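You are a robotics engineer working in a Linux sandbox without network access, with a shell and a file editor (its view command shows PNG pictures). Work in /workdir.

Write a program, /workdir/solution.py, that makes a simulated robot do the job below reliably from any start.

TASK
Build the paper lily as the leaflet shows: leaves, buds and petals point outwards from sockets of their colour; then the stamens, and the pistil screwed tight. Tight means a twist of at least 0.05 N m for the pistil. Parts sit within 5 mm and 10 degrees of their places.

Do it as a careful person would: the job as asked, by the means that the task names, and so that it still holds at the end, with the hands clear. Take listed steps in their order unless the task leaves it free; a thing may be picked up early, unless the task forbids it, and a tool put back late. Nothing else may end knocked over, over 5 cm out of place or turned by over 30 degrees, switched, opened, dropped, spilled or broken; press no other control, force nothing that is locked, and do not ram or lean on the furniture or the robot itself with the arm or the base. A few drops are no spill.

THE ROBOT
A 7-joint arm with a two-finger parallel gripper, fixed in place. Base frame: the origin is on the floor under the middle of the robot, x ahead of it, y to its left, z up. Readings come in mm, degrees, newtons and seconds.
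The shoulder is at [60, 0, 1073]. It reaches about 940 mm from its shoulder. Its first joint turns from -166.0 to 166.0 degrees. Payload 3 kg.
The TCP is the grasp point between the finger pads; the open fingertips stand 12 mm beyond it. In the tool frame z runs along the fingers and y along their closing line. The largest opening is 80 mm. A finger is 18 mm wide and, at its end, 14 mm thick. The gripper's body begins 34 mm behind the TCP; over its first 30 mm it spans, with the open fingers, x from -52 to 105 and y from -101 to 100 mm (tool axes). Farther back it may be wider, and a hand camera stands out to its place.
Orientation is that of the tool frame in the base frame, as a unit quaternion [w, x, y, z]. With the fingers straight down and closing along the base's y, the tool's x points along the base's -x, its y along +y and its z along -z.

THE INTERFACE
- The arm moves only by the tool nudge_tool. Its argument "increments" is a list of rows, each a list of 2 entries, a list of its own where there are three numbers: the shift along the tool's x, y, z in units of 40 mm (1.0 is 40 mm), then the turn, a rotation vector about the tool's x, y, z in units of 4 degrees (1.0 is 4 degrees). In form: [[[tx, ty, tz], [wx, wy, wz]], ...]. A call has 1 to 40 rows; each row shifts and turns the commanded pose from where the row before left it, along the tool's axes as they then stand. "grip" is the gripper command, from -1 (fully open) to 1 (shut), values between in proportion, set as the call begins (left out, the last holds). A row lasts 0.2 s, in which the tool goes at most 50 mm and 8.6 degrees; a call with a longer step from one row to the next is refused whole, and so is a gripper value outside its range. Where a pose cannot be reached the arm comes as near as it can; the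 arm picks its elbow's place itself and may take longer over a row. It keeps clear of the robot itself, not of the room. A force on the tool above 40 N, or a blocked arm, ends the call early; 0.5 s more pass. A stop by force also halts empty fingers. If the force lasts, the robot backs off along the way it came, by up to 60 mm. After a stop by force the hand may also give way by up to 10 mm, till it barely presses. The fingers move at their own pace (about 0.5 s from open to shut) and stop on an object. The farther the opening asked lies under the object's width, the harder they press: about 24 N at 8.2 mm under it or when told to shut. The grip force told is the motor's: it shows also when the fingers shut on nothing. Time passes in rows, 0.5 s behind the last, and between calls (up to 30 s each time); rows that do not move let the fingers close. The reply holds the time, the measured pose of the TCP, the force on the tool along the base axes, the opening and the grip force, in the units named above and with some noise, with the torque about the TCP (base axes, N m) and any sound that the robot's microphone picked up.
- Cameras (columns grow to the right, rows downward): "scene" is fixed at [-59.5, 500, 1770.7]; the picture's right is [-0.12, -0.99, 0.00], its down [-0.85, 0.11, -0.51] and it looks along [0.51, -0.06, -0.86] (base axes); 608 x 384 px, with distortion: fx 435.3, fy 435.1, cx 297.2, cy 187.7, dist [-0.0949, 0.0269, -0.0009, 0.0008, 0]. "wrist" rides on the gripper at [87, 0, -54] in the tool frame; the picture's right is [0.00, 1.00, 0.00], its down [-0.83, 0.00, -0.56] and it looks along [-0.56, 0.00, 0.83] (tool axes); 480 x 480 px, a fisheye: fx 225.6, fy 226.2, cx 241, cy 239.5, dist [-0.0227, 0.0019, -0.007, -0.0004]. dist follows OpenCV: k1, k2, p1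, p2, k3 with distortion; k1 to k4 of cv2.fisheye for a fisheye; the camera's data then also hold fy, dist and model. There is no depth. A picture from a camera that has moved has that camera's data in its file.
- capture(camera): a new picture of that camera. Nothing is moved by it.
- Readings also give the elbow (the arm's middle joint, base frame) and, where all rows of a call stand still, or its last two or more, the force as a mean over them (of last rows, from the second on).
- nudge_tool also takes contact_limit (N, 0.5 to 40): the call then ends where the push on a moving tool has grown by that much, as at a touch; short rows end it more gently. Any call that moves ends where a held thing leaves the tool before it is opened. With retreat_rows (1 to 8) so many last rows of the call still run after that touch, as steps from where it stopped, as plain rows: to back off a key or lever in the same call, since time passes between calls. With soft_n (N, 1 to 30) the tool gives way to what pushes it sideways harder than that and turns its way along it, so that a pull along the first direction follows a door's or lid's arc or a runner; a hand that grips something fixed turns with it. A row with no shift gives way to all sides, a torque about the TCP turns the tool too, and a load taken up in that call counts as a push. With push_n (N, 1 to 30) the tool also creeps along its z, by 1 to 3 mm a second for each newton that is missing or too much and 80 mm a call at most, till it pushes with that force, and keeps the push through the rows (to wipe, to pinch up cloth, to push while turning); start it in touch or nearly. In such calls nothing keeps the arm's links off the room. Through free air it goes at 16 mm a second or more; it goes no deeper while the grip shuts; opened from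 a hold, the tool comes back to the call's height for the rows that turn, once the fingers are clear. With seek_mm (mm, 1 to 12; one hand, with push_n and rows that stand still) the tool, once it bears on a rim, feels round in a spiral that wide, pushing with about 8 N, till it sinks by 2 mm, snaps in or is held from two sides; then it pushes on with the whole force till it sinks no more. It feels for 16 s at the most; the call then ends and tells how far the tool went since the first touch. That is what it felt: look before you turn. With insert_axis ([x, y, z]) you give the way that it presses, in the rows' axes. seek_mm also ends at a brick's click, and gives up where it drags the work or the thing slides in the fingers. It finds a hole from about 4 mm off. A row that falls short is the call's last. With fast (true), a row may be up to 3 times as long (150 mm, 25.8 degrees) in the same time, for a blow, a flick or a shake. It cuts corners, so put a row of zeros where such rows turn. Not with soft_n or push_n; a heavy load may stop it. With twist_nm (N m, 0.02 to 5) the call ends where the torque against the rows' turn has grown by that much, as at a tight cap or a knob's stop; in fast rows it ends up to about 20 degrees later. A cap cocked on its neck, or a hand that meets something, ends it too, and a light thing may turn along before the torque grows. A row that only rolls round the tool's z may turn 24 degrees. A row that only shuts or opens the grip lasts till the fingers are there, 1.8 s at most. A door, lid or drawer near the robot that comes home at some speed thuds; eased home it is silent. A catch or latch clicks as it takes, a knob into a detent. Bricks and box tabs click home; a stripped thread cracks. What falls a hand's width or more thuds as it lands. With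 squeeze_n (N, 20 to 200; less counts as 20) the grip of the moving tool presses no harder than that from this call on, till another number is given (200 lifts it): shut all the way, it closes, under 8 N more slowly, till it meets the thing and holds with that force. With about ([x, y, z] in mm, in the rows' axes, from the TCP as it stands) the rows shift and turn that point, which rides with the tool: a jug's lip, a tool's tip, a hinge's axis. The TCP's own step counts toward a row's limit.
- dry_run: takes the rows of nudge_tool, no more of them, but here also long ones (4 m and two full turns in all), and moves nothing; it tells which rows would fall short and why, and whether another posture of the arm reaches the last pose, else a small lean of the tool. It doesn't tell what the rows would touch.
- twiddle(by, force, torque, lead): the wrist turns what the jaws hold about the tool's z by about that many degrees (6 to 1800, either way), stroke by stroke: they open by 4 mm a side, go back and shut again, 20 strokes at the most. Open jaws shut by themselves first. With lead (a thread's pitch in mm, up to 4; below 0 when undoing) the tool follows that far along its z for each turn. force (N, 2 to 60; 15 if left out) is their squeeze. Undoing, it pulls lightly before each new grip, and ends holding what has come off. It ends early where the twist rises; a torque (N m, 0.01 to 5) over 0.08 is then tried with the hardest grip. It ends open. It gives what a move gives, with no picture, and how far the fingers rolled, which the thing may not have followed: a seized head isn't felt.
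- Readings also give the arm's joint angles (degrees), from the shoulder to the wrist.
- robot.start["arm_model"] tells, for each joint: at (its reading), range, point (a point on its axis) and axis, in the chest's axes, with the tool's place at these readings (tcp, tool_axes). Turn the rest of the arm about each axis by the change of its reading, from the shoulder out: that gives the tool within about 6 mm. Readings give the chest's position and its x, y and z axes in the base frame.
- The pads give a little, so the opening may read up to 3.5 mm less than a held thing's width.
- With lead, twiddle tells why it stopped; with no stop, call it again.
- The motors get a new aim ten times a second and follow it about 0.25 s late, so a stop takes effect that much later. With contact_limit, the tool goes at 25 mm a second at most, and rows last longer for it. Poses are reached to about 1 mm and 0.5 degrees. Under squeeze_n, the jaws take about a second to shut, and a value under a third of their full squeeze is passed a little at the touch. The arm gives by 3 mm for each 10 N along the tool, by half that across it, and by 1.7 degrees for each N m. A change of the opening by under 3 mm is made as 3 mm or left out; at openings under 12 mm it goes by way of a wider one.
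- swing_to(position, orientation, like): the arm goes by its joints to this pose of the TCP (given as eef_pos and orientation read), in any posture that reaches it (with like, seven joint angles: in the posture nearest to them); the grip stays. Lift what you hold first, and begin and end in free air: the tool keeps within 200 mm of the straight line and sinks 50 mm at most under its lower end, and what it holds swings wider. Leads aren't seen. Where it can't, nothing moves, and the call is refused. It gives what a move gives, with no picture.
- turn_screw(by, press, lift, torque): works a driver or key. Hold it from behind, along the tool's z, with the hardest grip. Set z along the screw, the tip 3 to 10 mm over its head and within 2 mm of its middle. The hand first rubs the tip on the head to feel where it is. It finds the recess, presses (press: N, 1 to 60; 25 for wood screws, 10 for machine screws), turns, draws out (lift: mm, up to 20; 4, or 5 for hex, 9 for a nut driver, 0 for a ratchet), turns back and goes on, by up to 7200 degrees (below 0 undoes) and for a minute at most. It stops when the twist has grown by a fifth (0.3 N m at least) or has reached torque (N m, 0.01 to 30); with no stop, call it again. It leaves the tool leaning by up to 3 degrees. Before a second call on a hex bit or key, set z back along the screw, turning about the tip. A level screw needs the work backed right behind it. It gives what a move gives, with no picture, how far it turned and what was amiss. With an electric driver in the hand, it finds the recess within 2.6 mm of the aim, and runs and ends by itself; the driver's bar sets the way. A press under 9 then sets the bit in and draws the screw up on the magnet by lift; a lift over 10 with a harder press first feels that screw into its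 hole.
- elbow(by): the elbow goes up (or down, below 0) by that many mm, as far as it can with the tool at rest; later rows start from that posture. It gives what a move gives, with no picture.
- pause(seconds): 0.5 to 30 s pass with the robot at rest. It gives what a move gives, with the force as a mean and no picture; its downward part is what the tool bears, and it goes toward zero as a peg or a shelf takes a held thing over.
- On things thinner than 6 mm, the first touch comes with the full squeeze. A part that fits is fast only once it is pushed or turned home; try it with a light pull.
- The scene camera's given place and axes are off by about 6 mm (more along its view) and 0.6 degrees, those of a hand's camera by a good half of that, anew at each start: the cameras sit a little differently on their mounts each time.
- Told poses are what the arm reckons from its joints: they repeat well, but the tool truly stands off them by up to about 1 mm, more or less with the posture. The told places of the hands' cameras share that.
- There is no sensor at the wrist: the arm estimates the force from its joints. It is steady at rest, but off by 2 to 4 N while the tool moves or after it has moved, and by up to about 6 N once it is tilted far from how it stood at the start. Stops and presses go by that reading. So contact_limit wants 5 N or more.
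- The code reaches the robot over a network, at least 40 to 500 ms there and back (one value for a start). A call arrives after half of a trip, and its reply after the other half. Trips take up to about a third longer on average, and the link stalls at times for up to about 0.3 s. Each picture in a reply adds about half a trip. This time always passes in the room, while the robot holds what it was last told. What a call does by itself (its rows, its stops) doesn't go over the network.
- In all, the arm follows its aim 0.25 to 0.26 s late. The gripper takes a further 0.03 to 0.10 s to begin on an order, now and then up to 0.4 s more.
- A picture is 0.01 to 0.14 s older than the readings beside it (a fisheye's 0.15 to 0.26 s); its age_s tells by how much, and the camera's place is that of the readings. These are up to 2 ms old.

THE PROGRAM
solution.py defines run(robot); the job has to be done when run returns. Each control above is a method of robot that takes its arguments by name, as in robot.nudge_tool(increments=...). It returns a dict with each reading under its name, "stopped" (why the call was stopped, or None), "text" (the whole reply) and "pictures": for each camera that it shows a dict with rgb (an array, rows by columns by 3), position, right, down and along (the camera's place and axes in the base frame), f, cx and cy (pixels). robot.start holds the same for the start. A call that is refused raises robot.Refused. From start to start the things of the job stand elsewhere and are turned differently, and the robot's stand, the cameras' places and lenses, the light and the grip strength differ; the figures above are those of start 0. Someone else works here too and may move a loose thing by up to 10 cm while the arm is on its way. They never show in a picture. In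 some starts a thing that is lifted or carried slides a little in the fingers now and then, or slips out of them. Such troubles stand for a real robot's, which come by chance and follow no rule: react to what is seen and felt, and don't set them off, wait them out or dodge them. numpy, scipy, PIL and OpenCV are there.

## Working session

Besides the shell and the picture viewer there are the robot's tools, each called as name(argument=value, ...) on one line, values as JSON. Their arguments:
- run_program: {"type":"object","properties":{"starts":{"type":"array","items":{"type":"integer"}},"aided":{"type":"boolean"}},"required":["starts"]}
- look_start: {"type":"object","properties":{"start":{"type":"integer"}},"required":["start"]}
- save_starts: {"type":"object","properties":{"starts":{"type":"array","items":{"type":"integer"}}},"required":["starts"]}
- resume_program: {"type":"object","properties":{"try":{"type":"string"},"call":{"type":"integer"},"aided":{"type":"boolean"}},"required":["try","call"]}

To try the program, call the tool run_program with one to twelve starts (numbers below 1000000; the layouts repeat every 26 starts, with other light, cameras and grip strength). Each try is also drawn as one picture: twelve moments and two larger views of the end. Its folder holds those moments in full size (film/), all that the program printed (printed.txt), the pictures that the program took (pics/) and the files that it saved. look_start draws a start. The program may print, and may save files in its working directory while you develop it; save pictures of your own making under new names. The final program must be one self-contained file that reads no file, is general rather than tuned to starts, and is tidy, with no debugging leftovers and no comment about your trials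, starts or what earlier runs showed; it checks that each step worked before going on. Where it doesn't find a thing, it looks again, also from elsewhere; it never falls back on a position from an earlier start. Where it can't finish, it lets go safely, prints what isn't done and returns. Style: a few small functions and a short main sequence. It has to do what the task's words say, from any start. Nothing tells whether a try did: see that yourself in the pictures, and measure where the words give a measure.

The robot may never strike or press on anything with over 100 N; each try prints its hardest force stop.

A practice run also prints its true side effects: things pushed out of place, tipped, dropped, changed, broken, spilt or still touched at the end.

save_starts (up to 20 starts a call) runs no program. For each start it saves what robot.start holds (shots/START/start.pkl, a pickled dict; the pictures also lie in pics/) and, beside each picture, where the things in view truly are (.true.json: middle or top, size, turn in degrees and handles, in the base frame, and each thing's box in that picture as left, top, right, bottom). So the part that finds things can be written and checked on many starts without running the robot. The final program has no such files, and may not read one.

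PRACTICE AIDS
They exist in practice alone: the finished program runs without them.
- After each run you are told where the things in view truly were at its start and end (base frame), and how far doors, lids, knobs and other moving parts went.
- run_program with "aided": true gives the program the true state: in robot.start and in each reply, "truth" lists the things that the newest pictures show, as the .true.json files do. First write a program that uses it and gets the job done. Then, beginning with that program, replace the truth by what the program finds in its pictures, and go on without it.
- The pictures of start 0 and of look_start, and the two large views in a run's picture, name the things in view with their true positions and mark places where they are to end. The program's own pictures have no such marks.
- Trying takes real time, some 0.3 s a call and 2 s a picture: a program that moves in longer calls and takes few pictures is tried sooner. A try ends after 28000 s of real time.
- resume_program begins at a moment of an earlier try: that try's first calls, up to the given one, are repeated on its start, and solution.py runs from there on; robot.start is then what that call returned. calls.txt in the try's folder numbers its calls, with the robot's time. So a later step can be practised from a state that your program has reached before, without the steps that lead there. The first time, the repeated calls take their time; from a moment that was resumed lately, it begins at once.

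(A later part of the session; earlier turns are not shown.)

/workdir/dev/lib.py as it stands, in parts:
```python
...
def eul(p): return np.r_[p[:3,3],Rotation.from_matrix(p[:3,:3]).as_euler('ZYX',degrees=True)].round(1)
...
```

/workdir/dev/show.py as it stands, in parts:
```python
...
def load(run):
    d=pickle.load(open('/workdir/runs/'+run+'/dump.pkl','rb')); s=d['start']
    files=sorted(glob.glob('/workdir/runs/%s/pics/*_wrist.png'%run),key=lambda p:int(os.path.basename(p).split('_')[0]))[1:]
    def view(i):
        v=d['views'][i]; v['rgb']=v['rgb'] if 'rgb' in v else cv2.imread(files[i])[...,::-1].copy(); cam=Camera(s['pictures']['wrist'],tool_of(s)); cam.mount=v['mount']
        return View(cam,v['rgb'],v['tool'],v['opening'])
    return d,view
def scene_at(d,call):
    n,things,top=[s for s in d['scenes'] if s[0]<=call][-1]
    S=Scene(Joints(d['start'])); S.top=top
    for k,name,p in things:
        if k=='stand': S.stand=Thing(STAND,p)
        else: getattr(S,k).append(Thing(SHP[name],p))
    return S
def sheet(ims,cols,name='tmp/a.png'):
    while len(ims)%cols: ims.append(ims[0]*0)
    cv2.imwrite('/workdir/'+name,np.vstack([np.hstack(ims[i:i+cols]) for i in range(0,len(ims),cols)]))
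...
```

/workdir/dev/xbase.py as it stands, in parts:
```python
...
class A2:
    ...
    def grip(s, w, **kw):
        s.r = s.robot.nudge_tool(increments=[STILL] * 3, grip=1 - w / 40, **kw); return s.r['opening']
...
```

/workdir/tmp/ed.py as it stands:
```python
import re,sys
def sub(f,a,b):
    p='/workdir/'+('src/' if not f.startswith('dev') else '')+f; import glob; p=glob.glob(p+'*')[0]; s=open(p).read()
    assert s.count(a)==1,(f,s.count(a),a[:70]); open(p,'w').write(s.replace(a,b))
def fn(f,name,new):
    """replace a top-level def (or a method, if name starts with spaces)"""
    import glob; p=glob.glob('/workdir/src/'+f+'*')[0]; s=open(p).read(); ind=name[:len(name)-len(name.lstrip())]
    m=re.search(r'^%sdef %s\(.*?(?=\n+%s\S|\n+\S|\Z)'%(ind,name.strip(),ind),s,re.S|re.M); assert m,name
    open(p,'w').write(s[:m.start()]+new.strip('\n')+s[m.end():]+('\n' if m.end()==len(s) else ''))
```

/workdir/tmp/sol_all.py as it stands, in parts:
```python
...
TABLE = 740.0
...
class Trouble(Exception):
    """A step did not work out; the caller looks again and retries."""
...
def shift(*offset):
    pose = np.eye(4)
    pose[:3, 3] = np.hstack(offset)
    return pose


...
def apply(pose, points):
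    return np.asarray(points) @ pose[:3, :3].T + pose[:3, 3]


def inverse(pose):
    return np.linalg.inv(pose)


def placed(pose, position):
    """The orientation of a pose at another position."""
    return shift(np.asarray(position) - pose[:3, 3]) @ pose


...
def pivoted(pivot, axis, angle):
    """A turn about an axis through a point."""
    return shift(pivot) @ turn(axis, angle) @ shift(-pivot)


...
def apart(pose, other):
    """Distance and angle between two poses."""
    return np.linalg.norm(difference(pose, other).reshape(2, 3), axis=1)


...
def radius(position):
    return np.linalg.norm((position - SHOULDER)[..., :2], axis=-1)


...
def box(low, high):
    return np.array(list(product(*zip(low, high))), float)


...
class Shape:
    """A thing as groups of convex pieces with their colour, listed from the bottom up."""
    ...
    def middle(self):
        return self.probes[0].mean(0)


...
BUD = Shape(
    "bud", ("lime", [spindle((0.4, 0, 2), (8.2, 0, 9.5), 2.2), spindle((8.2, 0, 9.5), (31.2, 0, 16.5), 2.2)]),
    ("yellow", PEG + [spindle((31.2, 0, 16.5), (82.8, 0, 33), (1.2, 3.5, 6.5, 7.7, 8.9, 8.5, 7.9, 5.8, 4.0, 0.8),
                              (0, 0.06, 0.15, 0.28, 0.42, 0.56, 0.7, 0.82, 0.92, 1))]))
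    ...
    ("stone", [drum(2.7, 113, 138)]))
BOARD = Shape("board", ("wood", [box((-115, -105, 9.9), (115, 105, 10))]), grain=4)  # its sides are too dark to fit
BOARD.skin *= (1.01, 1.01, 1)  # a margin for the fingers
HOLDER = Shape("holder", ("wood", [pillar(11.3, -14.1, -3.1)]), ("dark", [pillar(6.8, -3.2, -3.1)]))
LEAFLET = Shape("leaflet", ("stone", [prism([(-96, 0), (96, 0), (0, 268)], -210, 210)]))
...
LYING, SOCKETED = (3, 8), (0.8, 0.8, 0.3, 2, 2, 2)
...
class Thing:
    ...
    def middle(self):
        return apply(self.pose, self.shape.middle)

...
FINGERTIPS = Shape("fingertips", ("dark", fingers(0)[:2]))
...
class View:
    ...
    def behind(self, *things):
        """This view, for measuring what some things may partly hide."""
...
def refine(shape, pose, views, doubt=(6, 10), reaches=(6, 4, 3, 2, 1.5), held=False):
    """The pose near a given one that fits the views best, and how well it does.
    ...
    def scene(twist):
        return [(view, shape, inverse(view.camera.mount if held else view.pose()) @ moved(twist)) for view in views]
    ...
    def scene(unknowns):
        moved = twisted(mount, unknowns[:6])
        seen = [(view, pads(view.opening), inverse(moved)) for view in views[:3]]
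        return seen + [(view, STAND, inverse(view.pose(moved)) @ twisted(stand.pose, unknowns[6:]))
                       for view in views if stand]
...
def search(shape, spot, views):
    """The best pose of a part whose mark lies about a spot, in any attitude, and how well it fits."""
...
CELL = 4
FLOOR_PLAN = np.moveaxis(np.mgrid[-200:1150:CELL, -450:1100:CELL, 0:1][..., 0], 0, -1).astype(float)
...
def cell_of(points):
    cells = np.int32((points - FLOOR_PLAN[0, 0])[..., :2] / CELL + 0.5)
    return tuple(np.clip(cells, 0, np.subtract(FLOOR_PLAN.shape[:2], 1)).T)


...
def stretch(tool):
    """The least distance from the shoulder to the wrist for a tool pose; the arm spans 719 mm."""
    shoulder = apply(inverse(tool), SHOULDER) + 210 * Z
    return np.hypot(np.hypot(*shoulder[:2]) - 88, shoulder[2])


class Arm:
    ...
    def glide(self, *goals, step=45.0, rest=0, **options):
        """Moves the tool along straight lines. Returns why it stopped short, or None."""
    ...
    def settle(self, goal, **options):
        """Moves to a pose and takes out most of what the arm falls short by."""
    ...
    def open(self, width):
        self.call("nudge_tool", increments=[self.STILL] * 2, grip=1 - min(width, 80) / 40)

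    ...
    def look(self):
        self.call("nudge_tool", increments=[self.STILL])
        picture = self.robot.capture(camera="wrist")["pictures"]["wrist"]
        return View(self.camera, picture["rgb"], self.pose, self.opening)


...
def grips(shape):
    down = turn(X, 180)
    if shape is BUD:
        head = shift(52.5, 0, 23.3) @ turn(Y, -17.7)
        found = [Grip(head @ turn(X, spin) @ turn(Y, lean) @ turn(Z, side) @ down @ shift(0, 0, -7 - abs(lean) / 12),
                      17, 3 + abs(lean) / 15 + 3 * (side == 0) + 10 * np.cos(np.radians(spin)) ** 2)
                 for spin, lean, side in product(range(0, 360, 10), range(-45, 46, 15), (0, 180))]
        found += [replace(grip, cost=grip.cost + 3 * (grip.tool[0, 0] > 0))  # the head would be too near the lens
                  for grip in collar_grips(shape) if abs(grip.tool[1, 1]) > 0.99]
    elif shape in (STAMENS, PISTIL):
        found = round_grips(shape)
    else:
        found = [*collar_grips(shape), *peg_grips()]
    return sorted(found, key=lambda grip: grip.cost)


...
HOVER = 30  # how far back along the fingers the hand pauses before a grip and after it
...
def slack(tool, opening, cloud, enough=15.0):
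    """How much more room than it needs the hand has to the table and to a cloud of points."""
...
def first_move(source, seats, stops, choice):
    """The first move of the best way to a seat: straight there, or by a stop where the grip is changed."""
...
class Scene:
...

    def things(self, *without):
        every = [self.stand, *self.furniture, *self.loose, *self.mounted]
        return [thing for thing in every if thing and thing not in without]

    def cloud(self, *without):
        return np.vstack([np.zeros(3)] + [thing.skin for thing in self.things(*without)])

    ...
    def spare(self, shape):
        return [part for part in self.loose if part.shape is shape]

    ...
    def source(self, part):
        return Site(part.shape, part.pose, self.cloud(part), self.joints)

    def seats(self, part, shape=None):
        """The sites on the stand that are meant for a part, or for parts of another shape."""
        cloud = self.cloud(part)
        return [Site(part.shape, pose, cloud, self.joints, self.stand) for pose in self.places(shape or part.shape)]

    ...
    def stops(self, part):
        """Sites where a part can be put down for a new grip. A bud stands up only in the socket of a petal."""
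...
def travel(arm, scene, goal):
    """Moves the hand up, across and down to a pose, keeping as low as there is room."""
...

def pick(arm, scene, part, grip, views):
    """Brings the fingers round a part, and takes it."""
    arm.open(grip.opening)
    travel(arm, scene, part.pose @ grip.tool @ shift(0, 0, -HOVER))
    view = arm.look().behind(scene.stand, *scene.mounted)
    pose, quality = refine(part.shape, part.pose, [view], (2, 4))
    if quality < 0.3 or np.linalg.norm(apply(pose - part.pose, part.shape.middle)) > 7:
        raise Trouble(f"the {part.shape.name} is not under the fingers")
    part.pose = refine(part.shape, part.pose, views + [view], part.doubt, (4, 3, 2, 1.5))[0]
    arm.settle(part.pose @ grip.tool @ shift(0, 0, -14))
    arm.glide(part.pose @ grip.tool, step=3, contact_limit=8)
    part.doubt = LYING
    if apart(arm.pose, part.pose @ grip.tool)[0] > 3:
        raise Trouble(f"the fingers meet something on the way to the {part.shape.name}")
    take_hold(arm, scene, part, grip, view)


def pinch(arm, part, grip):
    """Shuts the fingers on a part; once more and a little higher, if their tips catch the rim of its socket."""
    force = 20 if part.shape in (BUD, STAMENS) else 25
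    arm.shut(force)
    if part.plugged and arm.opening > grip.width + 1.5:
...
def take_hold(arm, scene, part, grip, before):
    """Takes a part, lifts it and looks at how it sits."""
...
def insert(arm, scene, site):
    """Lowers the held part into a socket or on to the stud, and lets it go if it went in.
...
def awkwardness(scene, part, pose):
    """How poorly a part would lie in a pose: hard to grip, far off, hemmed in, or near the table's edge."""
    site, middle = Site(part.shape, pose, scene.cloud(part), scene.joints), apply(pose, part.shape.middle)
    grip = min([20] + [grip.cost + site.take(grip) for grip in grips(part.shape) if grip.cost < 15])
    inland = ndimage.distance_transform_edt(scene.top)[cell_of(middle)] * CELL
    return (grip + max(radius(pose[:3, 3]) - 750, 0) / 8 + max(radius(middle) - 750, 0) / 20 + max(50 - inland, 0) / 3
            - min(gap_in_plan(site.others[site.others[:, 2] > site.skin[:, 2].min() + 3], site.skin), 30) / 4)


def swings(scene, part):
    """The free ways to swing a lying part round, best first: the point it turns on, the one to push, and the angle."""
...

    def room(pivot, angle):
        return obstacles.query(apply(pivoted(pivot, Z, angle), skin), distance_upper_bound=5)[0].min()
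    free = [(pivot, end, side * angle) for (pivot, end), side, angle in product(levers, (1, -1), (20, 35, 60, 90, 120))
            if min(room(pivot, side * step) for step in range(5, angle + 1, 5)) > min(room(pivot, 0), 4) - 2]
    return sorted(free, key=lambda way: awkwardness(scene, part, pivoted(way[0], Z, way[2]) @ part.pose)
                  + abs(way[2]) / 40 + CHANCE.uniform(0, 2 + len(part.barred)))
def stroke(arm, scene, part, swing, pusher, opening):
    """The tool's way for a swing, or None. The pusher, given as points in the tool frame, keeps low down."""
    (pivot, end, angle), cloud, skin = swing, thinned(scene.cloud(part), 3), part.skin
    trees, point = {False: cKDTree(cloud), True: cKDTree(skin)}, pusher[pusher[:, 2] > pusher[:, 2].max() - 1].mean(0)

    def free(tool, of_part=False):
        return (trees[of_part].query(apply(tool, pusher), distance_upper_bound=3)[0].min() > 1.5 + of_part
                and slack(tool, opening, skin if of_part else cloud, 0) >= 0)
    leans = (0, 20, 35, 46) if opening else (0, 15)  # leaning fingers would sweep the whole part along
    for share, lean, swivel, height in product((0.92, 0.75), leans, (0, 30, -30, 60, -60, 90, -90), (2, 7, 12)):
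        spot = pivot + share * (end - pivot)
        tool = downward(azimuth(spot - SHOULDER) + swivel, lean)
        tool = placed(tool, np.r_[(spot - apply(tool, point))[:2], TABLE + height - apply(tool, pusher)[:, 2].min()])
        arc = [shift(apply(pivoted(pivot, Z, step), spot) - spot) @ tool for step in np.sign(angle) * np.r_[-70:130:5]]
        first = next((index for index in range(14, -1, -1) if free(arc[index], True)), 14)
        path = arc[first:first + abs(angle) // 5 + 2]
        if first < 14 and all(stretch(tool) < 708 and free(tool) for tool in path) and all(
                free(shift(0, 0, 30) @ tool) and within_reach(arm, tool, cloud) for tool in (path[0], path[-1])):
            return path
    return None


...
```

View /workdir/tmp/a.png

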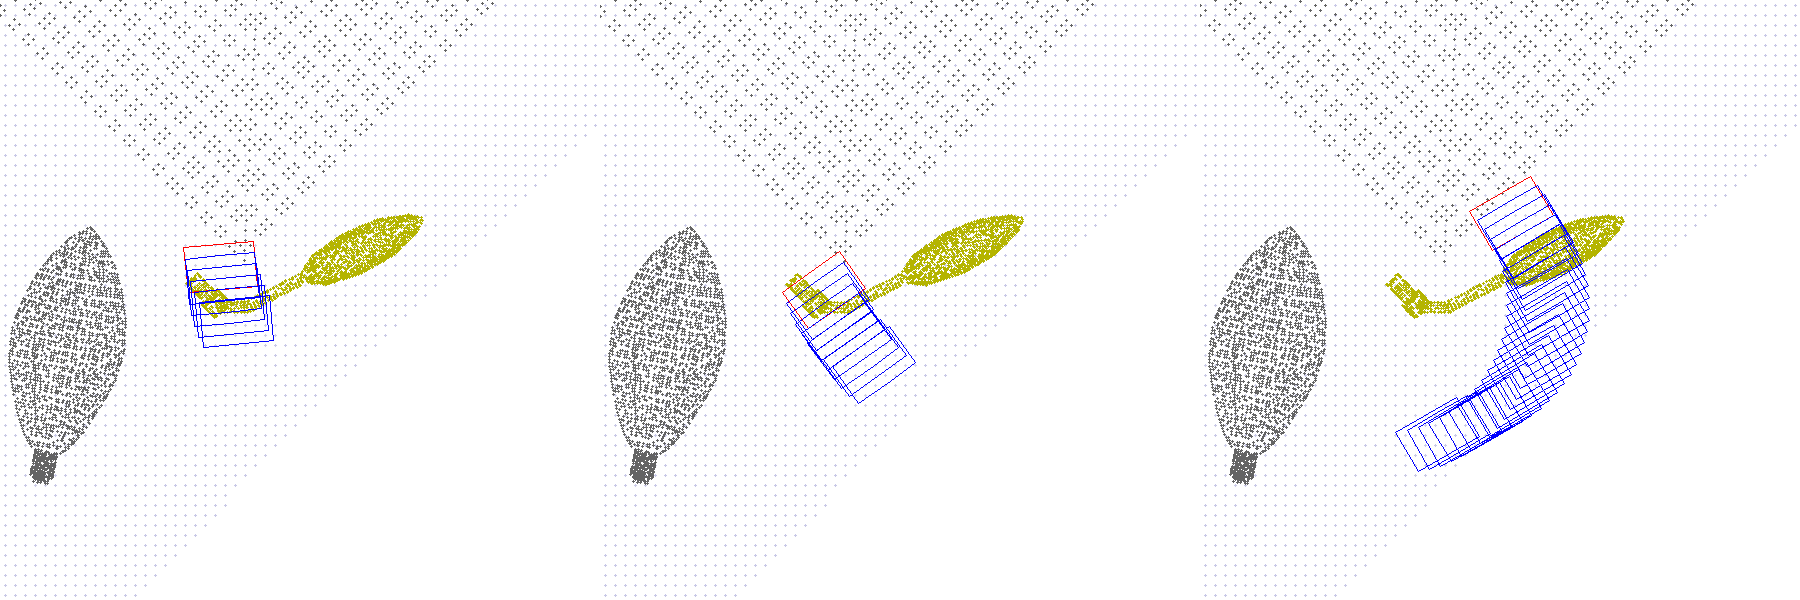

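```bash
cd /workdir && cat > tmp/e.py <<'EOF'
from ed import *
sub('p1','''BOARD = Shape("board", ("wood", [box((-115, -105, 9.9), (115, 105, 10))]), grain=4)  # its sides are too dark to fit
BOARD.skin *= (1.01, 1.01, 1)  # a margin for the fingers
''','''BOARD = Shape("board", ("wood", [box((-115, -105, 9.9), (115, 105, 10))]))  # its sides are too dark to fit
BOARD.skin = np.mgrid[-115.5:115.5:59j, -105.5:105.5:54j, 10:11].reshape(3, -1).T
''')
sub('p4','''17, 3 + abs(lean) / 15 + 3 * (side == 0) + 10 * np.cos(np.radians(spin)) ** 2)''','''17, 3 + abs(lean) / 15 + 3 * (side == 0) + 10 * np.cos(np.radians(spin)) ** 2, 7)''')
fn('p6','pick','''
def pick(arm, scene, part, grip, views):
    """Brings the fingers round a part, and takes it."""
    planned = part.pose @ grip.tool
    arm.open(grip.opening)
    travel(arm, scene, planned @ shift(0, 0, -HOVER))
    view = arm.look().behind(scene.stand, *scene.mounted)
    pose, quality = refine(part.shape, part.pose, [view], (2, 4))
    if quality < 0.3 or np.linalg.norm(apply(pose - part.pose, part.shape.middle)) > 7:
        raise Trouble(f"the {part.shape.name} is not under the fingers")
    part.pose = refine(part.shape, part.pose, views + [view], part.doubt, (4, 3, 2, 1.5))[0]
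    tool = part.pose @ grip.tool
    if slack(tool, grip.opening, scene.cloud(part), 0) < -1.2:  # no room to lean as the closer look asks for
        tool = placed(planned, apply(tool, 8 * Z)) @ shift(0, 0, -8)
    arm.settle(tool @ shift(0, 0, -14))
    arm.glide(tool, step=3, contact_limit=8)
    part.doubt = LYING
    if apart(arm.pose, tool)[0] > 3:
        raise Trouble(f"the fingers meet something on the way to the {part.shape.name}")
    take_hold(arm, scene, part, grip, view)
''')
sub('p5','''    def things(self, *without):''','''    def inland(self, points):
        """How far some points are from the table's edge, at the least."""
        return ndimage.distance_transform_edt(self.top)[cell_of(points)].min() * CELL

    def things(self, *without):''')
sub('p6','''    inland = ndimage.distance_transform_edt(scene.top)[cell_of(middle)] * CELL
    return (grip + max(radius(pose[:3, 3]) - 750, 0) / 8 + max(radius(middle) - 750, 0) / 20 + max(50 - inland, 0) / 3
''','''    return (grip + max(radius(pose[:3, 3]) - 750, 0) / 8 + max(radius(middle) - 750, 0) / 20
            + max(50 - scene.inland(middle), 0) / 3
''')
sub('p6','''    def room(pivot, angle):
        return obstacles.query(apply(pivoted(pivot, Z, angle), skin), distance_upper_bound=5)[0].min()
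    free = [(pivot, end, side * angle) for (pivot, end), side, angle in product(levers, (1, -1), (20, 35, 60, 90, 120))
            if min(room(pivot, side * step) for step in range(5, angle + 1, 5)) > min(room(pivot, 0), 4) - 2]
''','''    def room(pivot, angles):
        """The least room to other things, and to the table's edge, as the part swings."""
        poses = [pivoted(pivot, Z, angle) for angle in angles]
        return np.minimum((obstacles.query([apply(pose, skin) for pose in poses], distance_upper_bound=5)[0].min(),
                           scene.inland(np.vstack([apply(pose, [root, belly]) for pose in poses]))), (4, 35))
    free = [(pivot, end, side * angle) for (pivot, end), side, angle in product(levers, (1, -1), (20, 35, 60, 90, 120))
            if (room(pivot, side * np.arange(5, angle + 1, 5)) > room(pivot, [0]) - (2, 5)).all()]
''')
sub('p6','''        if first < 14 and all(stretch(tool) < 708 and free(tool) for tool in path) and all(
''','''        touches = first < 14 and not free(shift(0, 0, 3.5) @ tool, True)
        if touches and all(stretch(tool) < 708 and free(tool) for tool in path) and all(
''')
EOF
cd tmp && python3 e.py; cd ..; ./mk; cat dev/show.py | head -3; cat > tmp/t2.py <<'EOF'
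import sys; sys.path.insert(0,'dev')
from show import *
import time
d,view=load('046_start134')
class A: pass
for c in (413,720,765):
    S=scene_at(d,c); part=min(S.loose,key=lambda t:np.linalg.norm(t.pose[:2,3]-(568,53))); arm=A(); arm.joints=S.joints
    t=time.time(); W=swings(S,part); print(time.time()-t)
    print([(round(apply(inverse(part.pose),w[0])[0]),round(apply(inverse(part.pose),w[1])[0]),w[2],bool(stroke(arm,S,part,w,FINGERTIPS.skin,0))) for w in W])
    m=first_move(S.source(part),S.seats(part),S.stops(part),part.grips); print(m.cost, m.grip and slack(part.pose@m.grip.tool,m.grip.opening,S.cloud(part)))
EOF
./py tmp/t2.py
```

```text
2050 solution.py
from lib import *
SHP={s.name:s for s in [*MARKS,STAND,HOLDER,BOARD,LEAFLET,EASEL]}; SHP['flower']=STAND
def load(run):
0.6728389263153076
[(52, 0, 20, False), (52, 0, -20, True)]
20.46345807215207 0.3958865471119175
0.24754691123962402
[(52, 0, 20, False), (52, 0, -20, True)]
21.09632484807065 0.5436616803479843
0.2622203826904297
[(52, 0, 20, False), (52, 0, -20, True)]
21.211673577127215 0.3392121546237803
```

```bash
cd /workdir && cat > tmp/t3.py <<'EOF'
import sys; sys.path.insert(0,'dev')
from show import *
import re,glob
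class A: pass
for f in sorted(glob.glob('/workdir/runs/04[0-6]_*/log.txt')):
    run=f.split('/')[3]; L=open(f).read().split('\n'); d=None; last=None
    for i,l in enumerate(L):
        m=re.search(r'inspect -> (\D+) ([-\d. ]+) r\d+',l)
        if m: last=(m.group(1),np.array(m.group(2).split(),float))
        if re.search(r'stroke -> op0.* at ',l):
            try: d=d or load(run)[0]; S=scene_at(d,int(l.split()[0][1:]))
            except Exception: continue
            c=[t for t in S.loose if t.shape.name==last[0]]
            if not c: continue
            part=min(c,key=lambda t:np.linalg.norm(t.pose[:3,3]-last[1][:3])); arm=A(); arm.joints=S.joints
            if np.linalg.norm(part.pose[:3,3]-last[1][:3])>2: continue
            W=swings(S,part); ok=[]
            for w in W:
                if p:=stroke(arm,S,part,w,FINGERTIPS.skin,0): ok.append((round(apply(inverse(part.pose),w[0])[0]),w[2],round(apply(p[0],FINGERTIPS.corners)[:,2].min()-TABLE)))
                if len(ok)==2: break
            nxt=next((re.search(r'inspect -> \D+ ([-\d. ]+) r',x).group(1) for x in L[i:] if 'inspect -> '+last[0] in x),None)
            moved=np.array(nxt.split(),float)-last[1] if nxt else np.zeros(6)
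            print(run,l.split()[0],last[0],'in%d'%S.inland(part.middle),re.search(r'op0 (.*?) r',l).group(1),'moved %.0f %.0f'%(np.hypot(*moved[:2]),(moved[3]+180)%360-180),'| now',len(W),ok)
EOF
./py tmp/t3.py
```

```text
040_start64 c371 bud in48 x0 about x53 -35 moved 6 0 | now 11 [(54, -35, 12), (54, -20, 12)]
040_start64 c388 bud in53 x0 about x56 -35 moved 1 -4 | now 12 [(56, -35, 12), (0, -20, 12)]
040_start64 c406 bud in53 x50 about x0 -20 moved 7 -12 | now 12 [(50, -35, 12), (0, -20, 12)]
040_start64 c423 bud in36 x0 about x51 35 moved 3 9 | now 11 [(52, -20, 2), (52, -35, 12)]
041_start53 c1189 red petal in342 x91 about x28 -20 moved 35 10 | now 16 [(0, -20, 2), (28, -35, 12)]
041_start81 c301 leaf in65 x108 about x0 -20 moved 32 12 | now 11 [(108, 20, 2), (0, 35, 12)]
041_start82 c999 pink petal in172 x0 about x88 -20 moved 28 -9 | now 17 [(0, 20, 2), (89, 35, 2)]
042_start84 c348 leaf in200 x19 about x0 35 moved 104 178 | now 30 [(20, 60, 2), (0, -90, 2)]
042_start84 c852 pink petal in291 x94 about x44 -20 moved 11 -15 | now 30 [(44, -35, 12), (44, -20, 12)]
042_start84 c1808 pink petal in234 x95 about x44 -20 moved 10 -14 | now 30 [(44, -20, 12), (44, -35, 12)]
042_start84 c1824 pink petal in237 x94 about x45 -20 moved 9 -11 | now 10 [(45, -20, 7)]
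042_start84 c2433 pink petal in265 x0 about x46 -20 moved 12 -14 | now 22 [(46, 20, 12), (46, -60, 12)]
042_start84 c2879 pink petal in294 x0 about x44 -20 moved 13 -14 | now 30 [(44, -20, 12), (44, 20, 12)]
043_start104 c788 pink petal in135 x0 about x88 -60 moved 20 73 | now 20 [(89, -35, 12), (89, 35, 12)]
043_start111 c394 leaf in263 x0 about x108 60 moved 128 -170 | now 20 [(108, -60, 12), (108, 60, 12)]
043_start90 c479 bud in48 x0 about x53 -35 moved 12 -3 | now 11 [(53, -20, 12), (53, -35, 12)]
043_start90 c495 bud in59 x53 about x0 -20 moved 15 -5 | now 13 [(0, -20, 12), (54, 20, 12)]
043_start90 c574 bud in164 x0 about x48 -20 moved 17 -16 | now 19 [(48, -20, 2), (0, 35, 2)]
044_start105 c352 leaf in294 x41 about x0 60 moved 52 -20 | now 27 [(0, -35, 2), (0, 60, 2)]
044_start108 c525 bud in42 x0 about x51 20 moved 0 0 | now 3 [(52, -20, 2), (0, 20, 7)]
044_start108 c601 bud in42 x0 about x53 20 moved 0 0 | now 3 [(53, -20, 2), (0, 20, 7)]
044_start108 c616 bud in42 x0 about x51 20 moved 0 0 | now 3 [(52, -20, 2), (0, 20, 7)]
044_start108 c632 bud in42 x0 about x51 35 moved 0 0 | now 3 [(52, -20, 2), (0, 20, 7)]
044_start108 c646 bud in42 x0 about x51 20 moved 0 -0 | now 3 [(52, -20, 2), (0, 20, 7)]
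044_start108 c661 bud in42 x0 about x51 -20 moved 18 -17 | now 3 [(52, -20, 2), (0, 20, 7)]
044_start108 c676 bud in45 x0 about x51 35 moved 0 0 | now 3 [(0, 20, 7)]
045_start113 c256 bud in336 x53 about x0 -60 moved 44 -25 | now 19 [(0, -60, 12), (53, 20, 7)]
045_start113 c315 bud in328 x0 about x50 -90 moved 10 -22 | now 19 [(51, -90, 12), (51, -60, 7)]
045_start113 c331 bud in325 x0 about x51 -20 moved 17 -14 | now 18 [(52, -20, 2), (52, -35, 2)]
045_start113 c347 bud in319 x50 about x0 20 moved 218 -157 | now 18 [(0, -20, 2), (50, -35, 2)]
045_start113 c487 bud in325 x0 about x52 -35 moved 29 -30 | now 18 [(0, -20, 12), (53, -35, 2)]
045_start113 c504 bud in322 x54 about x0 -120 moved 4 -6 | now 19 [(54, -35, 7), (0, -35, 12)]
045_start113 c567 bud in322 x54 about x0 -20 moved 9 -5 | now 16 [(0, -20, 12), (54, -20, 2)]
045_start115 c98 pink petal in217 x94 about x0 -35 moved 13 -13 | now 4 [(0, -35, 2), (0, -20, 2)]
045_start116 c533 bud in45 x56 about x0 -20 moved 3 -18 | now 1 []
046_start134 c720 bud in42 x0 about x51 20 moved 0 -0 | now 2 [(52, -20, 2)]
046_start134 c765 bud in42 x0 about x51 35 moved 0 0 | now 2 [(52, -20, 2)]
046_start134 c779 bud in42 x0 about x54 20 moved 0 0 | now 1 []
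046_start134 c794 bud in42 x0 about x51 35 moved 0 0 | now 2 [(52, -20, 2)]
046_start134 c810 bud in42 x51 about x0 -120 moved 0 0 | now 2 [(52, -20, 2)]
```

```bash
cd /workdir && W=150 ./lg 045_start116 410 600 "inspect|carry|TROUBLE|stroke"; cat > tmp/t2.py <<'EOF'
import sys; sys.path.insert(0,'dev')
from show import *
class A: pass
ims=[]
for run,c,xy in (('045_start116',533,(586,-42)),('046_start132',280,(587,-89)),('043_start90',479,None)):
    d,view=load(run); S=scene_at(d,c); buds=S.spare(BUD)
    part=min(buds,key=lambda t:np.linalg.norm(t.pose[:2,3]-xy) if xy else S.inland(t.middle)); arm=A(); arm.joints=S.joints
    W=swings(S,part); cx,cy=part.middle[:2]
    print(eul(part.pose),S.inland(part.pose[:3,3]),S.inland(apply(part.pose,(52,0,23))),[(round(apply(inverse(part.pose),w[0])[0]),w[2],bool(stroke(arm,S,part,w,FINGERTIPS.skin,0))) for w in W])
    m=first_move(S.source(part),S.seats(part),S.stops(part),part.grips); print(m.cost)
    im=np.full((500,500,3),255,np.uint8); px=lambda p:np.int32(np.c_[250-(p[:,1]-cy)*2.5,250-(p[:,0]-cx)*2.5])
    for x,y in px(FLOOR_PLAN[S.top]): cv2.circle(im,(x,y),1,(230,200,200),-1)
    for x,y in px(S.cloud(part)): cv2.circle(im,(x,y),1,(100,100,100),-1)
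    for x,y in px(part.skin): cv2.circle(im,(x,y),1,(0,180,180),-1)
    ims.append(im)
sheet(ims,3)
EOF
./py tmp/t2.py
```

```text
c411 inspect -> bud 465.1 -8.2 747.2 96.3 -24.8 -155.4 r395 low 0.6
c411 carry 63.2 r150l15i table15(33.4 651.2 746.5 -176.9 -24.8 -155.4) gap 0.0
c420 TROUBLE the fingers meet something on the way to the bud
c443 inspect -> bud 463.0 -8.8 745.9 102.8 -27.2 -178.1 r394 low -0.9
c443 carry 64.3 r-180l0i table15(26.7 617.5 746.9 144.3 -27.2 -178.1) gap 0.0
c475 inspect -> bud 28.0 618.2 753.4 140.9 27.1 -12.0 r645 low -0.6
c475 carry 3.6 r0l36i stand(472.5 290.7 775.9 -56.6 0.0 -0.0) gap 3.2
c526 inspect -> bud 473.3 290.4 776.4 -57.5 2.0 -1.0 r505 low 22.3
c533 inspect -> bud 557.1 -12.2 745.8 -37.0 12.0 49.7 r523 low -5.8
c533 carry none
c533 stroke -> op0 x56 about x0 -20 r-0l0o at 51.1 18.2 5.4 st468 exp 557.1 -12.2 745.8 -57.0 12.0 49.7
c549 inspect -> bud 558.0 -9.2 745.3 -54.9 10.4 53.6 r512 low -5.7
c549 carry 14.2 r-50l15i stand(398.4 328.2 776.0 -176.6 -0.0 0.0) gap 0.0
c584 inspect -> bud 89.3 678.9 745.6 176.1 -0.5 80.2 r698 low 0.3
c584 carry 14.8 r-80l15i stand(454.4 347.2 855.4 63.4 0.0 0.0) gap 0.0
[557.1 -12.2 745.8 -37.   12.   49.7] 50.91168824543142 42.5205832509386 [(56, 20, False)]
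inf
[ 751.4 -170.5  743.7  123.7  -15.6  111.6] 76.4198926981712 107.48023074035522 [(0, -20, True), (0, -60, True), (0, -35, True), (0, -120, True), (0, -90, True), (51, -35, True), (51, 120, True), (51, -60, True), (51, -20, True), (51, 90, True), (51, 20, True), (51, 35, True), (51, 60, True), (0, 20, True)]
22.153842890640036
[559.2 -11.9 748.9 -33.2   4.7  75.8] 56.568542494923804 45.254833995939045 [(53, -90, False), (53, -20, True), (53, -35, True), (53, -120, False), (53, -60, False), (53, 20, True), (0, 20, True), (0, 35, True), (0, 60, True), (0, 90, False), (0, 120, False)]
inf
```

View /workdir/tmp/a.png

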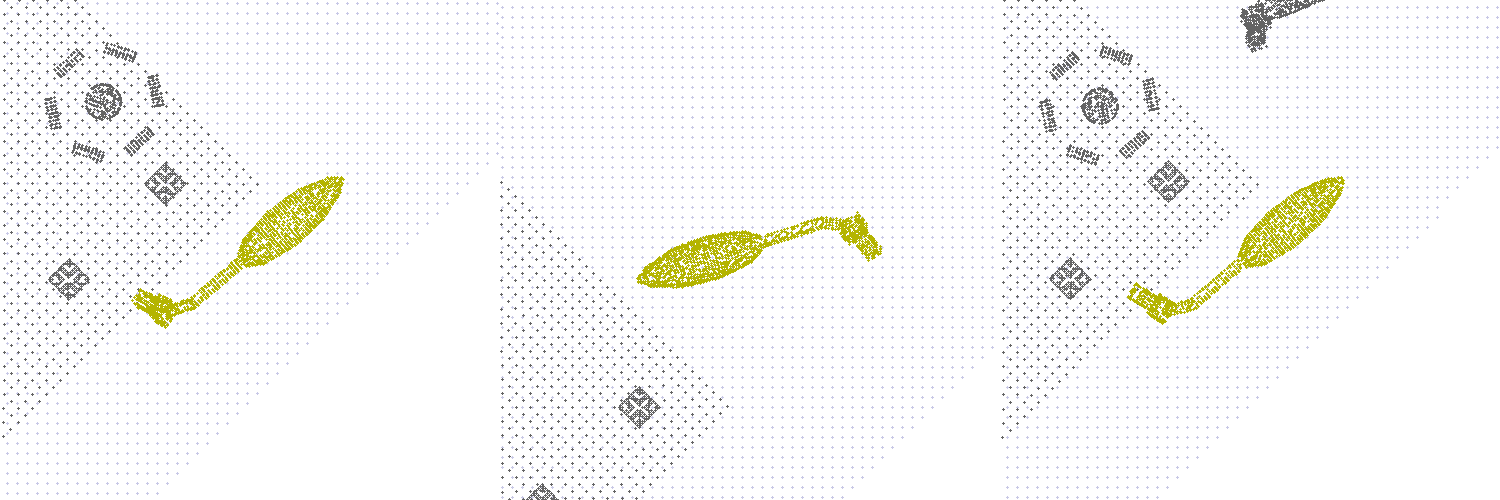

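```bash
cd /workdir && cat > tmp/e.py <<'EOF'
from ed import *
sub('p5','''        """How far some points are from the table's edge, at the least."""
        return ndimage.distance_transform_edt(self.top)[cell_of(points)].min() * CELL
''','''        """How far some points are within the table's edge, at the least."""
        within, beyond = map(ndimage.distance_transform_edt, (self.top, ~self.top))
        return (within - beyond)[cell_of(points)].min() * CELL
''')
sub('p6','(4, 35))','(4, 23))')
EOF
cd tmp && python3 e.py; cd ..; ./mk; ./py tmp/t2.py; ./py tmp/t3.py | grep "bud in[0-9][0-9] "; sed -n '/^def swings/,/^def stroke/p' src/p6_moves.py
```

```text
2051 solution.py
[557.1 -12.2 745.8 -37.   12.   49.7] 50.91168824543142 42.5205832509386 [(0, -20, True), (56, 20, False)]
inf
[ 751.4 -170.5  743.7  123.7  -15.6  111.6] 76.4198926981712 107.48023074035522 [(0, -35, True), (0, -20, True), (0, -90, True), (0, -60, True), (51, 120, True), (51, -60, True), (51, -35, True), (0, -120, True), (51, -20, True), (51, 90, True), (51, 20, True), (51, 60, True), (0, 20, True), (51, 35, True)]
22.153842890640036
[559.2 -11.9 748.9 -33.2   4.7  75.8] 56.568542494923804 45.254833995939045 [(53, -90, False), (53, -20, True), (53, -35, True), (53, -120, False), (0, -20, True), (53, 20, True), (0, 20, True), (53, -60, False), (0, 35, True), (0, 60, True), (0, 90, False), (0, 120, False), (53, 35, True)]
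inf
040_start64 c371 bud in48 x0 about x53 -35 moved 6 0 | now 13 [(54, -35, 12), (54, -20, 12)]
040_start64 c388 bud in53 x0 about x56 -35 moved 1 -4 | now 14 [(0, -20, 12), (56, -35, 12)]
040_start64 c406 bud in53 x50 about x0 -20 moved 7 -12 | now 14 [(50, -35, 12), (0, -20, 12)]
040_start64 c423 bud in36 x0 about x51 35 moved 3 9 | now 12 [(52, -35, 12), (52, -20, 2)]
043_start90 c479 bud in48 x0 about x53 -35 moved 12 -3 | now 13 [(53, -20, 12), (53, -35, 12)]
043_start90 c495 bud in59 x53 about x0 -20 moved 15 -5 | now 14 [(0, -20, 12), (0, -35, 12)]
044_start108 c525 bud in42 x0 about x51 20 moved 0 0 | now 5 [(52, -20, 2), (0, -20, 12)]
044_start108 c601 bud in42 x0 about x53 20 moved 0 0 | now 4 [(53, -20, 2), (0, 20, 7)]
044_start108 c616 bud in42 x0 about x51 20 moved 0 0 | now 5 [(52, -20, 2), (0, -20, 12)]
044_start108 c632 bud in42 x0 about x51 35 moved 0 0 | now 5 [(52, -20, 2), (0, -20, 12)]
044_start108 c646 bud in42 x0 about x51 20 moved 0 -0 | now 5 [(52, -20, 2), (0, -20, 12)]
044_start108 c661 bud in42 x0 about x51 -20 moved 18 -17 | now 5 [(52, -20, 2), (0, -20, 12)]
044_start108 c676 bud in45 x0 about x51 35 moved 0 0 | now 5 [(0, -20, 12), (0, -35, 12)]
045_start116 c533 bud in45 x56 about x0 -20 moved 3 -18 | now 2 [(0, -20, 12)]
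046_start134 c720 bud in42 x0 about x51 20 moved 0 -0 | now 4 [(52, -20, 2), (0, -20, 12)]
046_start134 c765 bud in42 x0 about x51 35 moved 0 0 | now 4 [(52, -20, 2), (0, -20, 12)]
046_start134 c779 bud in42 x0 about x54 20 moved 0 0 | now 2 []
046_start134 c794 bud in42 x0 about x51 35 moved 0 0 | now 4 [(52, -20, 2), (0, -20, 12)]
046_start134 c810 bud in42 x51 about x0 -120 moved 0 0 | now 4 [(52, -20, 2), (0, -20, 12)]
def swings(scene, part):
    """The free ways to swing a lying part round, best first: the point it turns on, the one to push, and the angle."""
    cloud, skin, root = scene.cloud(part), thinned(part.skin, 3), part.pose[:3, 3]
    spans = np.linalg.norm(skin - root, axis=1)
    belly, tip = skin[np.where(spans > 25, skin[:, 2], np.inf).argmin()], skin[spans.argmax()]
    levers = [(belly, root), (root, belly)] + [(belly, tip)] * int(np.linalg.norm(tip - belly) > 35)
    obstacles = cKDTree(cloud[cloud[:, 2] > skin[:, 2].min() + 3])

    def room(pivot, angles):
        """The least room to other things, and to the table's edge, as the part swings."""
        poses = [pivoted(pivot, Z, angle) for angle in angles]
        return np.minimum((obstacles.query([apply(pose, skin) for pose in poses], distance_upper_bound=5)[0].min(),
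                           scene.inland(np.vstack([apply(pose, [root, belly]) for pose in poses]))), (4, 23))
    free = [(pivot, end, side * angle) for (pivot, end), side, angle in product(levers, (1, -1), (20, 35, 60, 90, 120))
            if (room(pivot, side * np.arange(5, angle + 1, 5)) > room(pivot, [0]) - (2, 5)).all()]
    return sorted(free, key=lambda way: awkwardness(scene, part, pivoted(way[0], Z, way[2]) @ part.pose)
                  + abs(way[2]) / 40 + CHANCE.uniform(0, 2 + len(part.barred)))


def stroke(arm, scene, part, swing, pusher, opening):
```

run_program(starts=[134,142,13,14,15,16])

```text
start 134: the program ran to its end; ended at 3150 s after 1704 calls; force stops 0; side effects: none; picture: runs/047_start134/film.png
truly, at the start (base frame, mm): flower stand middle [635.0, 343.0, 809.0], turned 117.0 degrees; paper leaf middle [255.0, 707.0, 745.0], turned 133.0 degrees; paper leaf middle [306.0, 296.0, 745.0], turned 129.0 degrees; paper leaf middle [527.0, 497.0, 745.0], turned -149.0 degrees; paper bud middle [660.0, 235.0, 747.0], turned -79.0 degrees; paper bud middle [588.0, 18.0, 747.0], turned -46.0 degrees; pink petal middle [494.0, 298.0, 745.0], turned -42.0 degrees; pink petal middle [496.0, 572.0, 745.0], turned 55.0 degrees; pink petal middle [469.0, 188.0, 745.0], turned -129.0 degrees; red petal middle [566.0, 150.0, 746.0], turned -53.0 degrees; red petal middle [829.0, 269.0, 746.0], turned 62.0 degrees; red petal middle [854.0, -3.0, 751.0], turned 177.0 degrees; stamen ring middle [817.0, -143.0, 766.0], turned 125.0 degrees; pistil middle [700.0, 14.0, 783.0], turned -135.0 degrees; peg board middle [742.0, 35.0, 750.0], turned -45.0 degrees
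truly, at the end (base frame, mm): flower stand middle [635.0, 342.0, 809.0], turned 118.0 degrees; paper leaf middle [720.0, 288.0, 780.0], turned -32.0 degrees; paper leaf middle [546.0, 295.0, 780.0], turned -152.0 degrees; paper leaf middle [639.0, 443.0, 780.0], turned 88.0 degrees; paper bud middle [632.0, 254.0, 786.0], turned -92.0 degrees; pink petal middle [576.0, 311.0, 852.0], turned -152.0 degrees; pink petal middle [637.0, 409.0, 852.0], turned 88.0 degrees; pink petal middle [692.0, 306.0, 852.0], turned -32.0 degrees; red petal middle [690.0, 371.0, 865.0], turned 28.0 degrees; red petal middle [632.0, 279.0, 866.0], turned -92.0 degrees; red petal middle [582.0, 376.0, 865.0], turned 148.0 degrees; stamen ring middle [641.0, 346.0, 883.0], turned 51.0 degrees; pistil middle [700.0, 14.0, 783.0], turned -135.0 degrees; peg board middle [317.0, 459.0, 750.0], turned -45.0 degrees; leaflet middle [812.0, 549.0, 873.0], turned -46.0 degrees; peg board middle [743.0, 35.0, 750.0], turned -45.0 degrees
Stopped: the stamen ring lies where the hand cannot get at it. Not done: 1 x stamen ring, 1 x pistil.
mounted 11 calls 1704 cpu 397 MB 338 troubles 16

start 142: the program ran to its end; ended at 2826 s after 1673 calls; force stops 0; side effects: none; picture: runs/047_start142/film.png
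truly, at the start (base frame, mm): flower stand middle [446.0, 331.0, 809.0], turned 153.0 degrees; paper leaf middle [93.0, 607.0, 749.0], turned 25.0 degrees; paper leaf middle [258.0, 332.0, 745.0], turned -121.0 degrees; paper leaf middle [225.0, 455.0, 749.0], turned 168.0 degrees; paper bud middle [586.0, -42.0, 750.0], turned -32.0 degrees; paper bud middle [454.0, 32.0, 738.0], turned 101.0 degrees; pink petal middle [235.0, 782.0, 745.0], turned 157.0 degrees; pink petal middle [115.0, 403.0, 745.0], turned -35.0 degrees; pink petal middle [358.0, 576.0, 745.0], turned 77.0 degrees; red petal middle [686.0, 292.0, 746.0], turned 52.0 degrees; red petal middle [379.0, 192.0, 746.0], turned -99.0 degrees; red petal middle [794.0, 217.0, 746.0], turned -61.0 degrees; stamen ring middle [641.0, 10.0, 775.0], turned -78.0 degrees; pistil middle [559.0, 85.0, 783.0], turned -135.0 degrees; peg board middle [177.0, 530.0, 750.0], turned -45.0 degrees; leaflet middle [572.0, 614.0, 873.0], turned -42.0 degrees
truly, at the end (base frame, mm): flower stand middle [446.0, 331.0, 809.0], turned 153.0 degrees; paper leaf middle [401.0, 241.0, 780.0], turned -117.0 degrees; paper leaf middle [546.0, 337.0, 780.0], turned 3.0 degrees; paper leaf middle [391.0, 415.0, 780.0], turned 123.0 degrees; paper bud middle [495.0, 258.0, 786.0], turned -57.0 degrees; paper bud middle [358.0, 326.0, 786.0], turned -177.0 degrees; pink petal middle [416.0, 271.0, 852.0], turned -117.0 degrees; pink petal middle [409.0, 387.0, 852.0], turned 123.0 degrees; pink petal middle [513.0, 335.0, 852.0], turned 3.0 degrees; red petal middle [480.0, 279.0, 865.0], turned -57.0 degrees; red petal middle [474.0, 387.0, 865.0], turned 63.0 degrees; red petal middle [383.0, 327.0, 865.0], turned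 -177.0 degrees; stamen ring middle [446.0, 331.0, 879.0], turned -35.0 degrees; pistil middle [446.0, 331.0, 902.0], turned -73.0 degrees; leaflet middle [572.0, 614.0, 873.0], turned -42.0 degrees; peg board middle [176.0, 530.0, 750.0], turned -45.0 degrees
mounted 13 calls 1673 cpu 159 MB 285 troubles 4

start 13: the program ran to its end; ended at 2289 s after 1447 calls; force stops 0; side effects: none; picture: runs/047_start13/film.png
truly, at the start (base frame, mm): flower stand middle [479.0, 245.0, 809.0], turned 69.0 degrees; paper leaf middle [360.0, 524.0, 749.0], turned -70.0 degrees; paper leaf middle [109.0, 394.0, 745.0], turned 144.0 degrees; paper leaf middle [407.0, 368.0, 745.0], turned -139.0 degrees; paper bud middle [669.0, -17.0, 773.0], turned 45.0 degrees; paper bud middle [614.0, -75.0, 750.0], turned 176.0 degrees; pink petal middle [358.0, 743.0, 745.0], turned -16.0 degrees; pink petal middle [399.0, 117.0, 745.0], turned -57.0 degrees; pink petal middle [630.0, 382.0, 745.0], turned 96.0 degrees; red petal middle [724.0, 259.0, 746.0], turned 175.0 degrees; red petal middle [744.0, -92.0, 746.0], turned -163.0 degrees; red petal middle [883.0, 19.0, 746.0], turned 132.0 degrees; stamen ring middle [835.0, 164.0, 766.0], turned 134.0 degrees; pistil middle [629.0, 14.0, 783.0], turned -135.0 degrees; peg board middle [247.0, 460.0, 750.0], turned -45.0 degrees
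truly, at the end (base frame, mm): flower stand middle [479.0, 245.0, 809.0], turned 70.0 degrees; paper leaf middle [384.0, 280.0, 780.0], turned 160.0 degrees; paper leaf middle [496.0, 146.0, 780.0], turned -80.0 degrees; paper leaf middle [556.0, 309.0, 780.0], turned 40.0 degrees; paper bud middle [464.0, 332.0, 786.0], turned 100.0 degrees; paper bud middle [410.0, 189.0, 786.0], turned -140.0 degrees; pink petal middle [490.0, 179.0, 852.0], turned -80.0 degrees; pink petal middle [530.0, 288.0, 852.0], turned 40.0 degrees; pink petal middle [416.0, 268.0, 852.0], turned 160.0 degrees; red petal middle [430.0, 205.0, 865.0], turned -140.0 degrees; red petal middle [468.0, 307.0, 865.0], turned 100.0 degrees; red petal middle [537.0, 224.0, 865.0], turned -20.0 degrees; stamen ring middle [479.0, 245.0, 879.0], turned 50.0 degrees; pistil middle [479.0, 245.0, 902.0], turned -2.0 degrees; leaflet middle [697.0, 569.0, 873.0], turned -47.0 degrees; peg board middle [248.0, 460.0, 750.0], turned -45.0 degrees
mounted 13 calls 1447 cpu 142 MB 287 troubles 4

start 14: the program ran to its end; ended at 2988 s after 1671 calls; force stops 0; side effects: none; picture: runs/047_start14/film.png
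truly, at the start (base frame, mm): flower stand middle [289.0, 523.0, 809.0], turned -35.0 degrees; paper leaf middle [82.0, 495.0, 745.0], turned 42.0 degrees; paper leaf middle [-115.0, 657.0, 751.0], turned -46.0 degrees; paper leaf middle [41.0, 590.0, 767.0], turned 48.0 degrees; paper bud middle [456.0, 195.0, 773.0], turned 45.0 degrees; paper bud middle [355.0, 358.0, 747.0], turned 29.0 degrees; pink petal middle [18.0, 814.0, 745.0], turned 165.0 degrees; pink petal middle [203.0, 739.0, 745.0], turned -22.0 degrees; pink petal middle [166.0, 392.0, 745.0], turned 172.0 degrees; red petal middle [337.0, 657.0, 746.0], turned 121.0 degrees; red petal middle [596.0, 78.0, 746.0], turned -101.0 degrees; red petal middle [429.0, 486.0, 746.0], turned 40.0 degrees; stamen ring middle [603.0, 373.0, 766.0], turned 26.0 degrees; pistil middle [417.0, 226.0, 783.0], turned -135.0 degrees; peg board middle [3.0, 661.0, 750.0], turned -42.0 degrees
truly, at the end (base frame, mm): flower stand middle [282.0, 513.0, 809.0], turned -31.0 degrees; paper leaf middle [334.0, 599.0, 780.0], turned 59.0 degrees; paper leaf middle [181.0, 515.0, 780.0], turned 179.0 degrees; paper leaf middle [330.0, 424.0, 780.0], turned -61.0 degrees; paper bud middle [370.0, 510.0, 786.0], turned -1.0 degrees; paper bud middle [239.0, 590.0, 786.0], turned 119.0 degrees; pink petal middle [314.0, 454.0, 852.0], turned -61.0 degrees; pink petal middle [214.0, 515.0, 852.0], turned 179.0 degrees; pink petal middle [317.0, 570.0, 852.0], turned 59.0 degrees; red petal middle [249.0, 459.0, 865.0], turned -121.0 degrees; red petal middle [344.0, 511.0, 865.0], turned -1.0 degrees; red petal middle [251.0, 568.0, 865.0], turned 119.0 degrees; stamen ring middle [282.0, 513.0, 879.0], turned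 85.0 degrees; pistil middle [282.0, 513.0, 902.0], turned 125.0 degrees; leaflet middle [475.0, 773.0, 873.0], turned -39.0 degrees; peg board middle [3.0, 660.0, 750.0], turned -42.0 degrees
mounted 13 calls 1671 cpu 184 MB 331 troubles 7

start 15: the program ran to its end; ended at 3770 s after 2211 calls; force stops 0; side effects: none; picture: runs/047_start15/film.png
truly, at the start (base frame, mm): flower stand middle [404.0, -493.0, 809.0], turned 171.0 degrees; paper leaf middle [524.0, -93.0, 745.0], turned 19.0 degrees; paper leaf middle [488.0, -335.0, 749.0], turned -11.0 degrees; paper leaf middle [702.0, -113.0, 745.0], turned 77.0 degrees; paper bud middle [44.0, -837.0, 751.0], turned -62.0 degrees; paper bud middle [129.0, -475.0, 747.0], turned -24.0 degrees; pink petal middle [683.0, -272.0, 749.0], turned 149.0 degrees; pink petal middle [628.0, -360.0, 745.0], turned 40.0 degrees; pink petal middle [308.0, -310.0, 745.0], turned 31.0 degrees; red petal middle [234.0, -402.0, 746.0], turned -101.0 degrees; red petal middle [251.0, -558.0, 746.0], turned -97.0 degrees; red petal middle [-99.0, -724.0, 746.0], turned 117.0 degrees; stamen ring middle [332.0, -633.0, 766.0], turned 83.0 degrees; pistil middle [35.0, -639.0, 783.0], turned 144.0 degrees; peg board middle [63.0, -678.0, 750.0], turned -126.0 degrees; leaflet middle [519.0, -721.0, 873.0], turned -142.0 degrees
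truly, at the end (base frame, mm): flower stand middle [404.0, -493.0, 809.0], turned 171.0 degrees; paper leaf middle [524.0, -93.0, 745.0], turned 19.0 degrees; paper leaf middle [488.0, -335.0, 749.0], turned -11.0 degrees; paper leaf middle [702.0, -113.0, 745.0], turned 77.0 degrees; paper bud middle [44.0, -837.0, 751.0], turned -62.0 degrees; paper bud middle [129.0, -475.0, 747.0], turned -24.0 degrees; pink petal middle [683.0, -272.0, 749.0], turned 149.0 degrees; pink petal middle [628.0, -360.0, 745.0], turned 40.0 degrees; pink petal middle [308.0, -310.0, 745.0], turned 31.0 degrees; red petal middle [234.0, -402.0, 746.0], turned -101.0 degrees; red petal middle [251.0, -558.0, 746.0], turned -97.0 degrees; red petal middle [-99.0, -724.0, 746.0], turned 117.0 degrees; stamen ring middle [332.0, -633.0, 766.0], turned 83.0 degrees; pistil middle [35.0, -639.0, 783.0], turned 144.0 degrees
Stopped: the stand is not to be seen. Not done: 3 x leaf, 2 x bud, 3 x pink petal, 3 x red petal, 1 x stamen ring, 1 x pistil.
mounted 0 calls 2211 cpu 109 MB 327 troubles 10

start 16: the program ran to its end; ended at 2040 s after 1395 calls; force stops 0; side effects: none; picture: runs/047_start16/film.png
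truly, at the start (base frame, mm): flower stand middle [391.0, 348.0, 809.0], turned -133.0 degrees; paper leaf middle [1.0, 598.0, 751.0], turned 40.0 degrees; paper leaf middle [-15.0, 745.0, 745.0], turned 52.0 degrees; paper leaf middle [299.0, 586.0, 745.0], turned 47.0 degrees; paper bud middle [639.0, 63.0, 750.0], turned -167.0 degrees; paper bud middle [436.0, 155.0, 751.0], turned -58.0 degrees; pink petal middle [156.0, 781.0, 745.0], turned -49.0 degrees; pink petal middle [292.0, 664.0, 745.0], turned -135.0 degrees; pink petal middle [344.0, 524.0, 745.0], turned 54.0 degrees; red petal middle [781.0, 216.0, 746.0], turned 138.0 degrees; red petal middle [563.0, 315.0, 750.0], turned -118.0 degrees; red petal middle [261.0, 304.0, 746.0], turned 124.0 degrees; stamen ring middle [481.0, 479.0, 766.0], turned 160.0 degrees; pistil middle [517.0, 173.0, 783.0], turned -134.0 degrees; peg board middle [559.0, 195.0, 750.0], turned -44.0 degrees
truly, at the end (base frame, mm): flower stand middle [390.0, 346.0, 809.0], turned -134.0 degrees; paper leaf middle [463.0, 276.0, 780.0], turned -44.0 degrees; paper leaf middle [294.0, 318.0, 780.0], turned -164.0 degrees; paper leaf middle [414.0, 444.0, 780.0], turned 76.0 degrees; paper bud middle [369.0, 260.0, 786.0], turned -104.0 degrees; paper bud middle [475.0, 371.0, 786.0], turned 16.0 degrees; pink petal middle [406.0, 411.0, 852.0], turned 76.0 degrees; pink petal middle [438.0, 299.0, 852.0], turned -44.0 degrees; pink petal middle [326.0, 327.0, 852.0], turned -164.0 degrees; red petal middle [450.0, 364.0, 865.0], turned 16.0 degrees; red petal middle [345.0, 389.0, 865.0], turned 136.0 degrees; red petal middle [375.0, 285.0, 865.0], turned -104.0 degrees; stamen ring middle [390.0, 346.0, 879.0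], turned -159.0 degrees; pistil middle [390.0, 346.0, 902.0], turned -77.0 degrees; leaflet middle [527.0, 746.0, 873.0], turned -46.0 degrees; peg board middle [106.0, 602.0, 750.0], turned -45.0 degrees
mounted 13 calls 1395 cpu 119 MB 285 troubles 0
```

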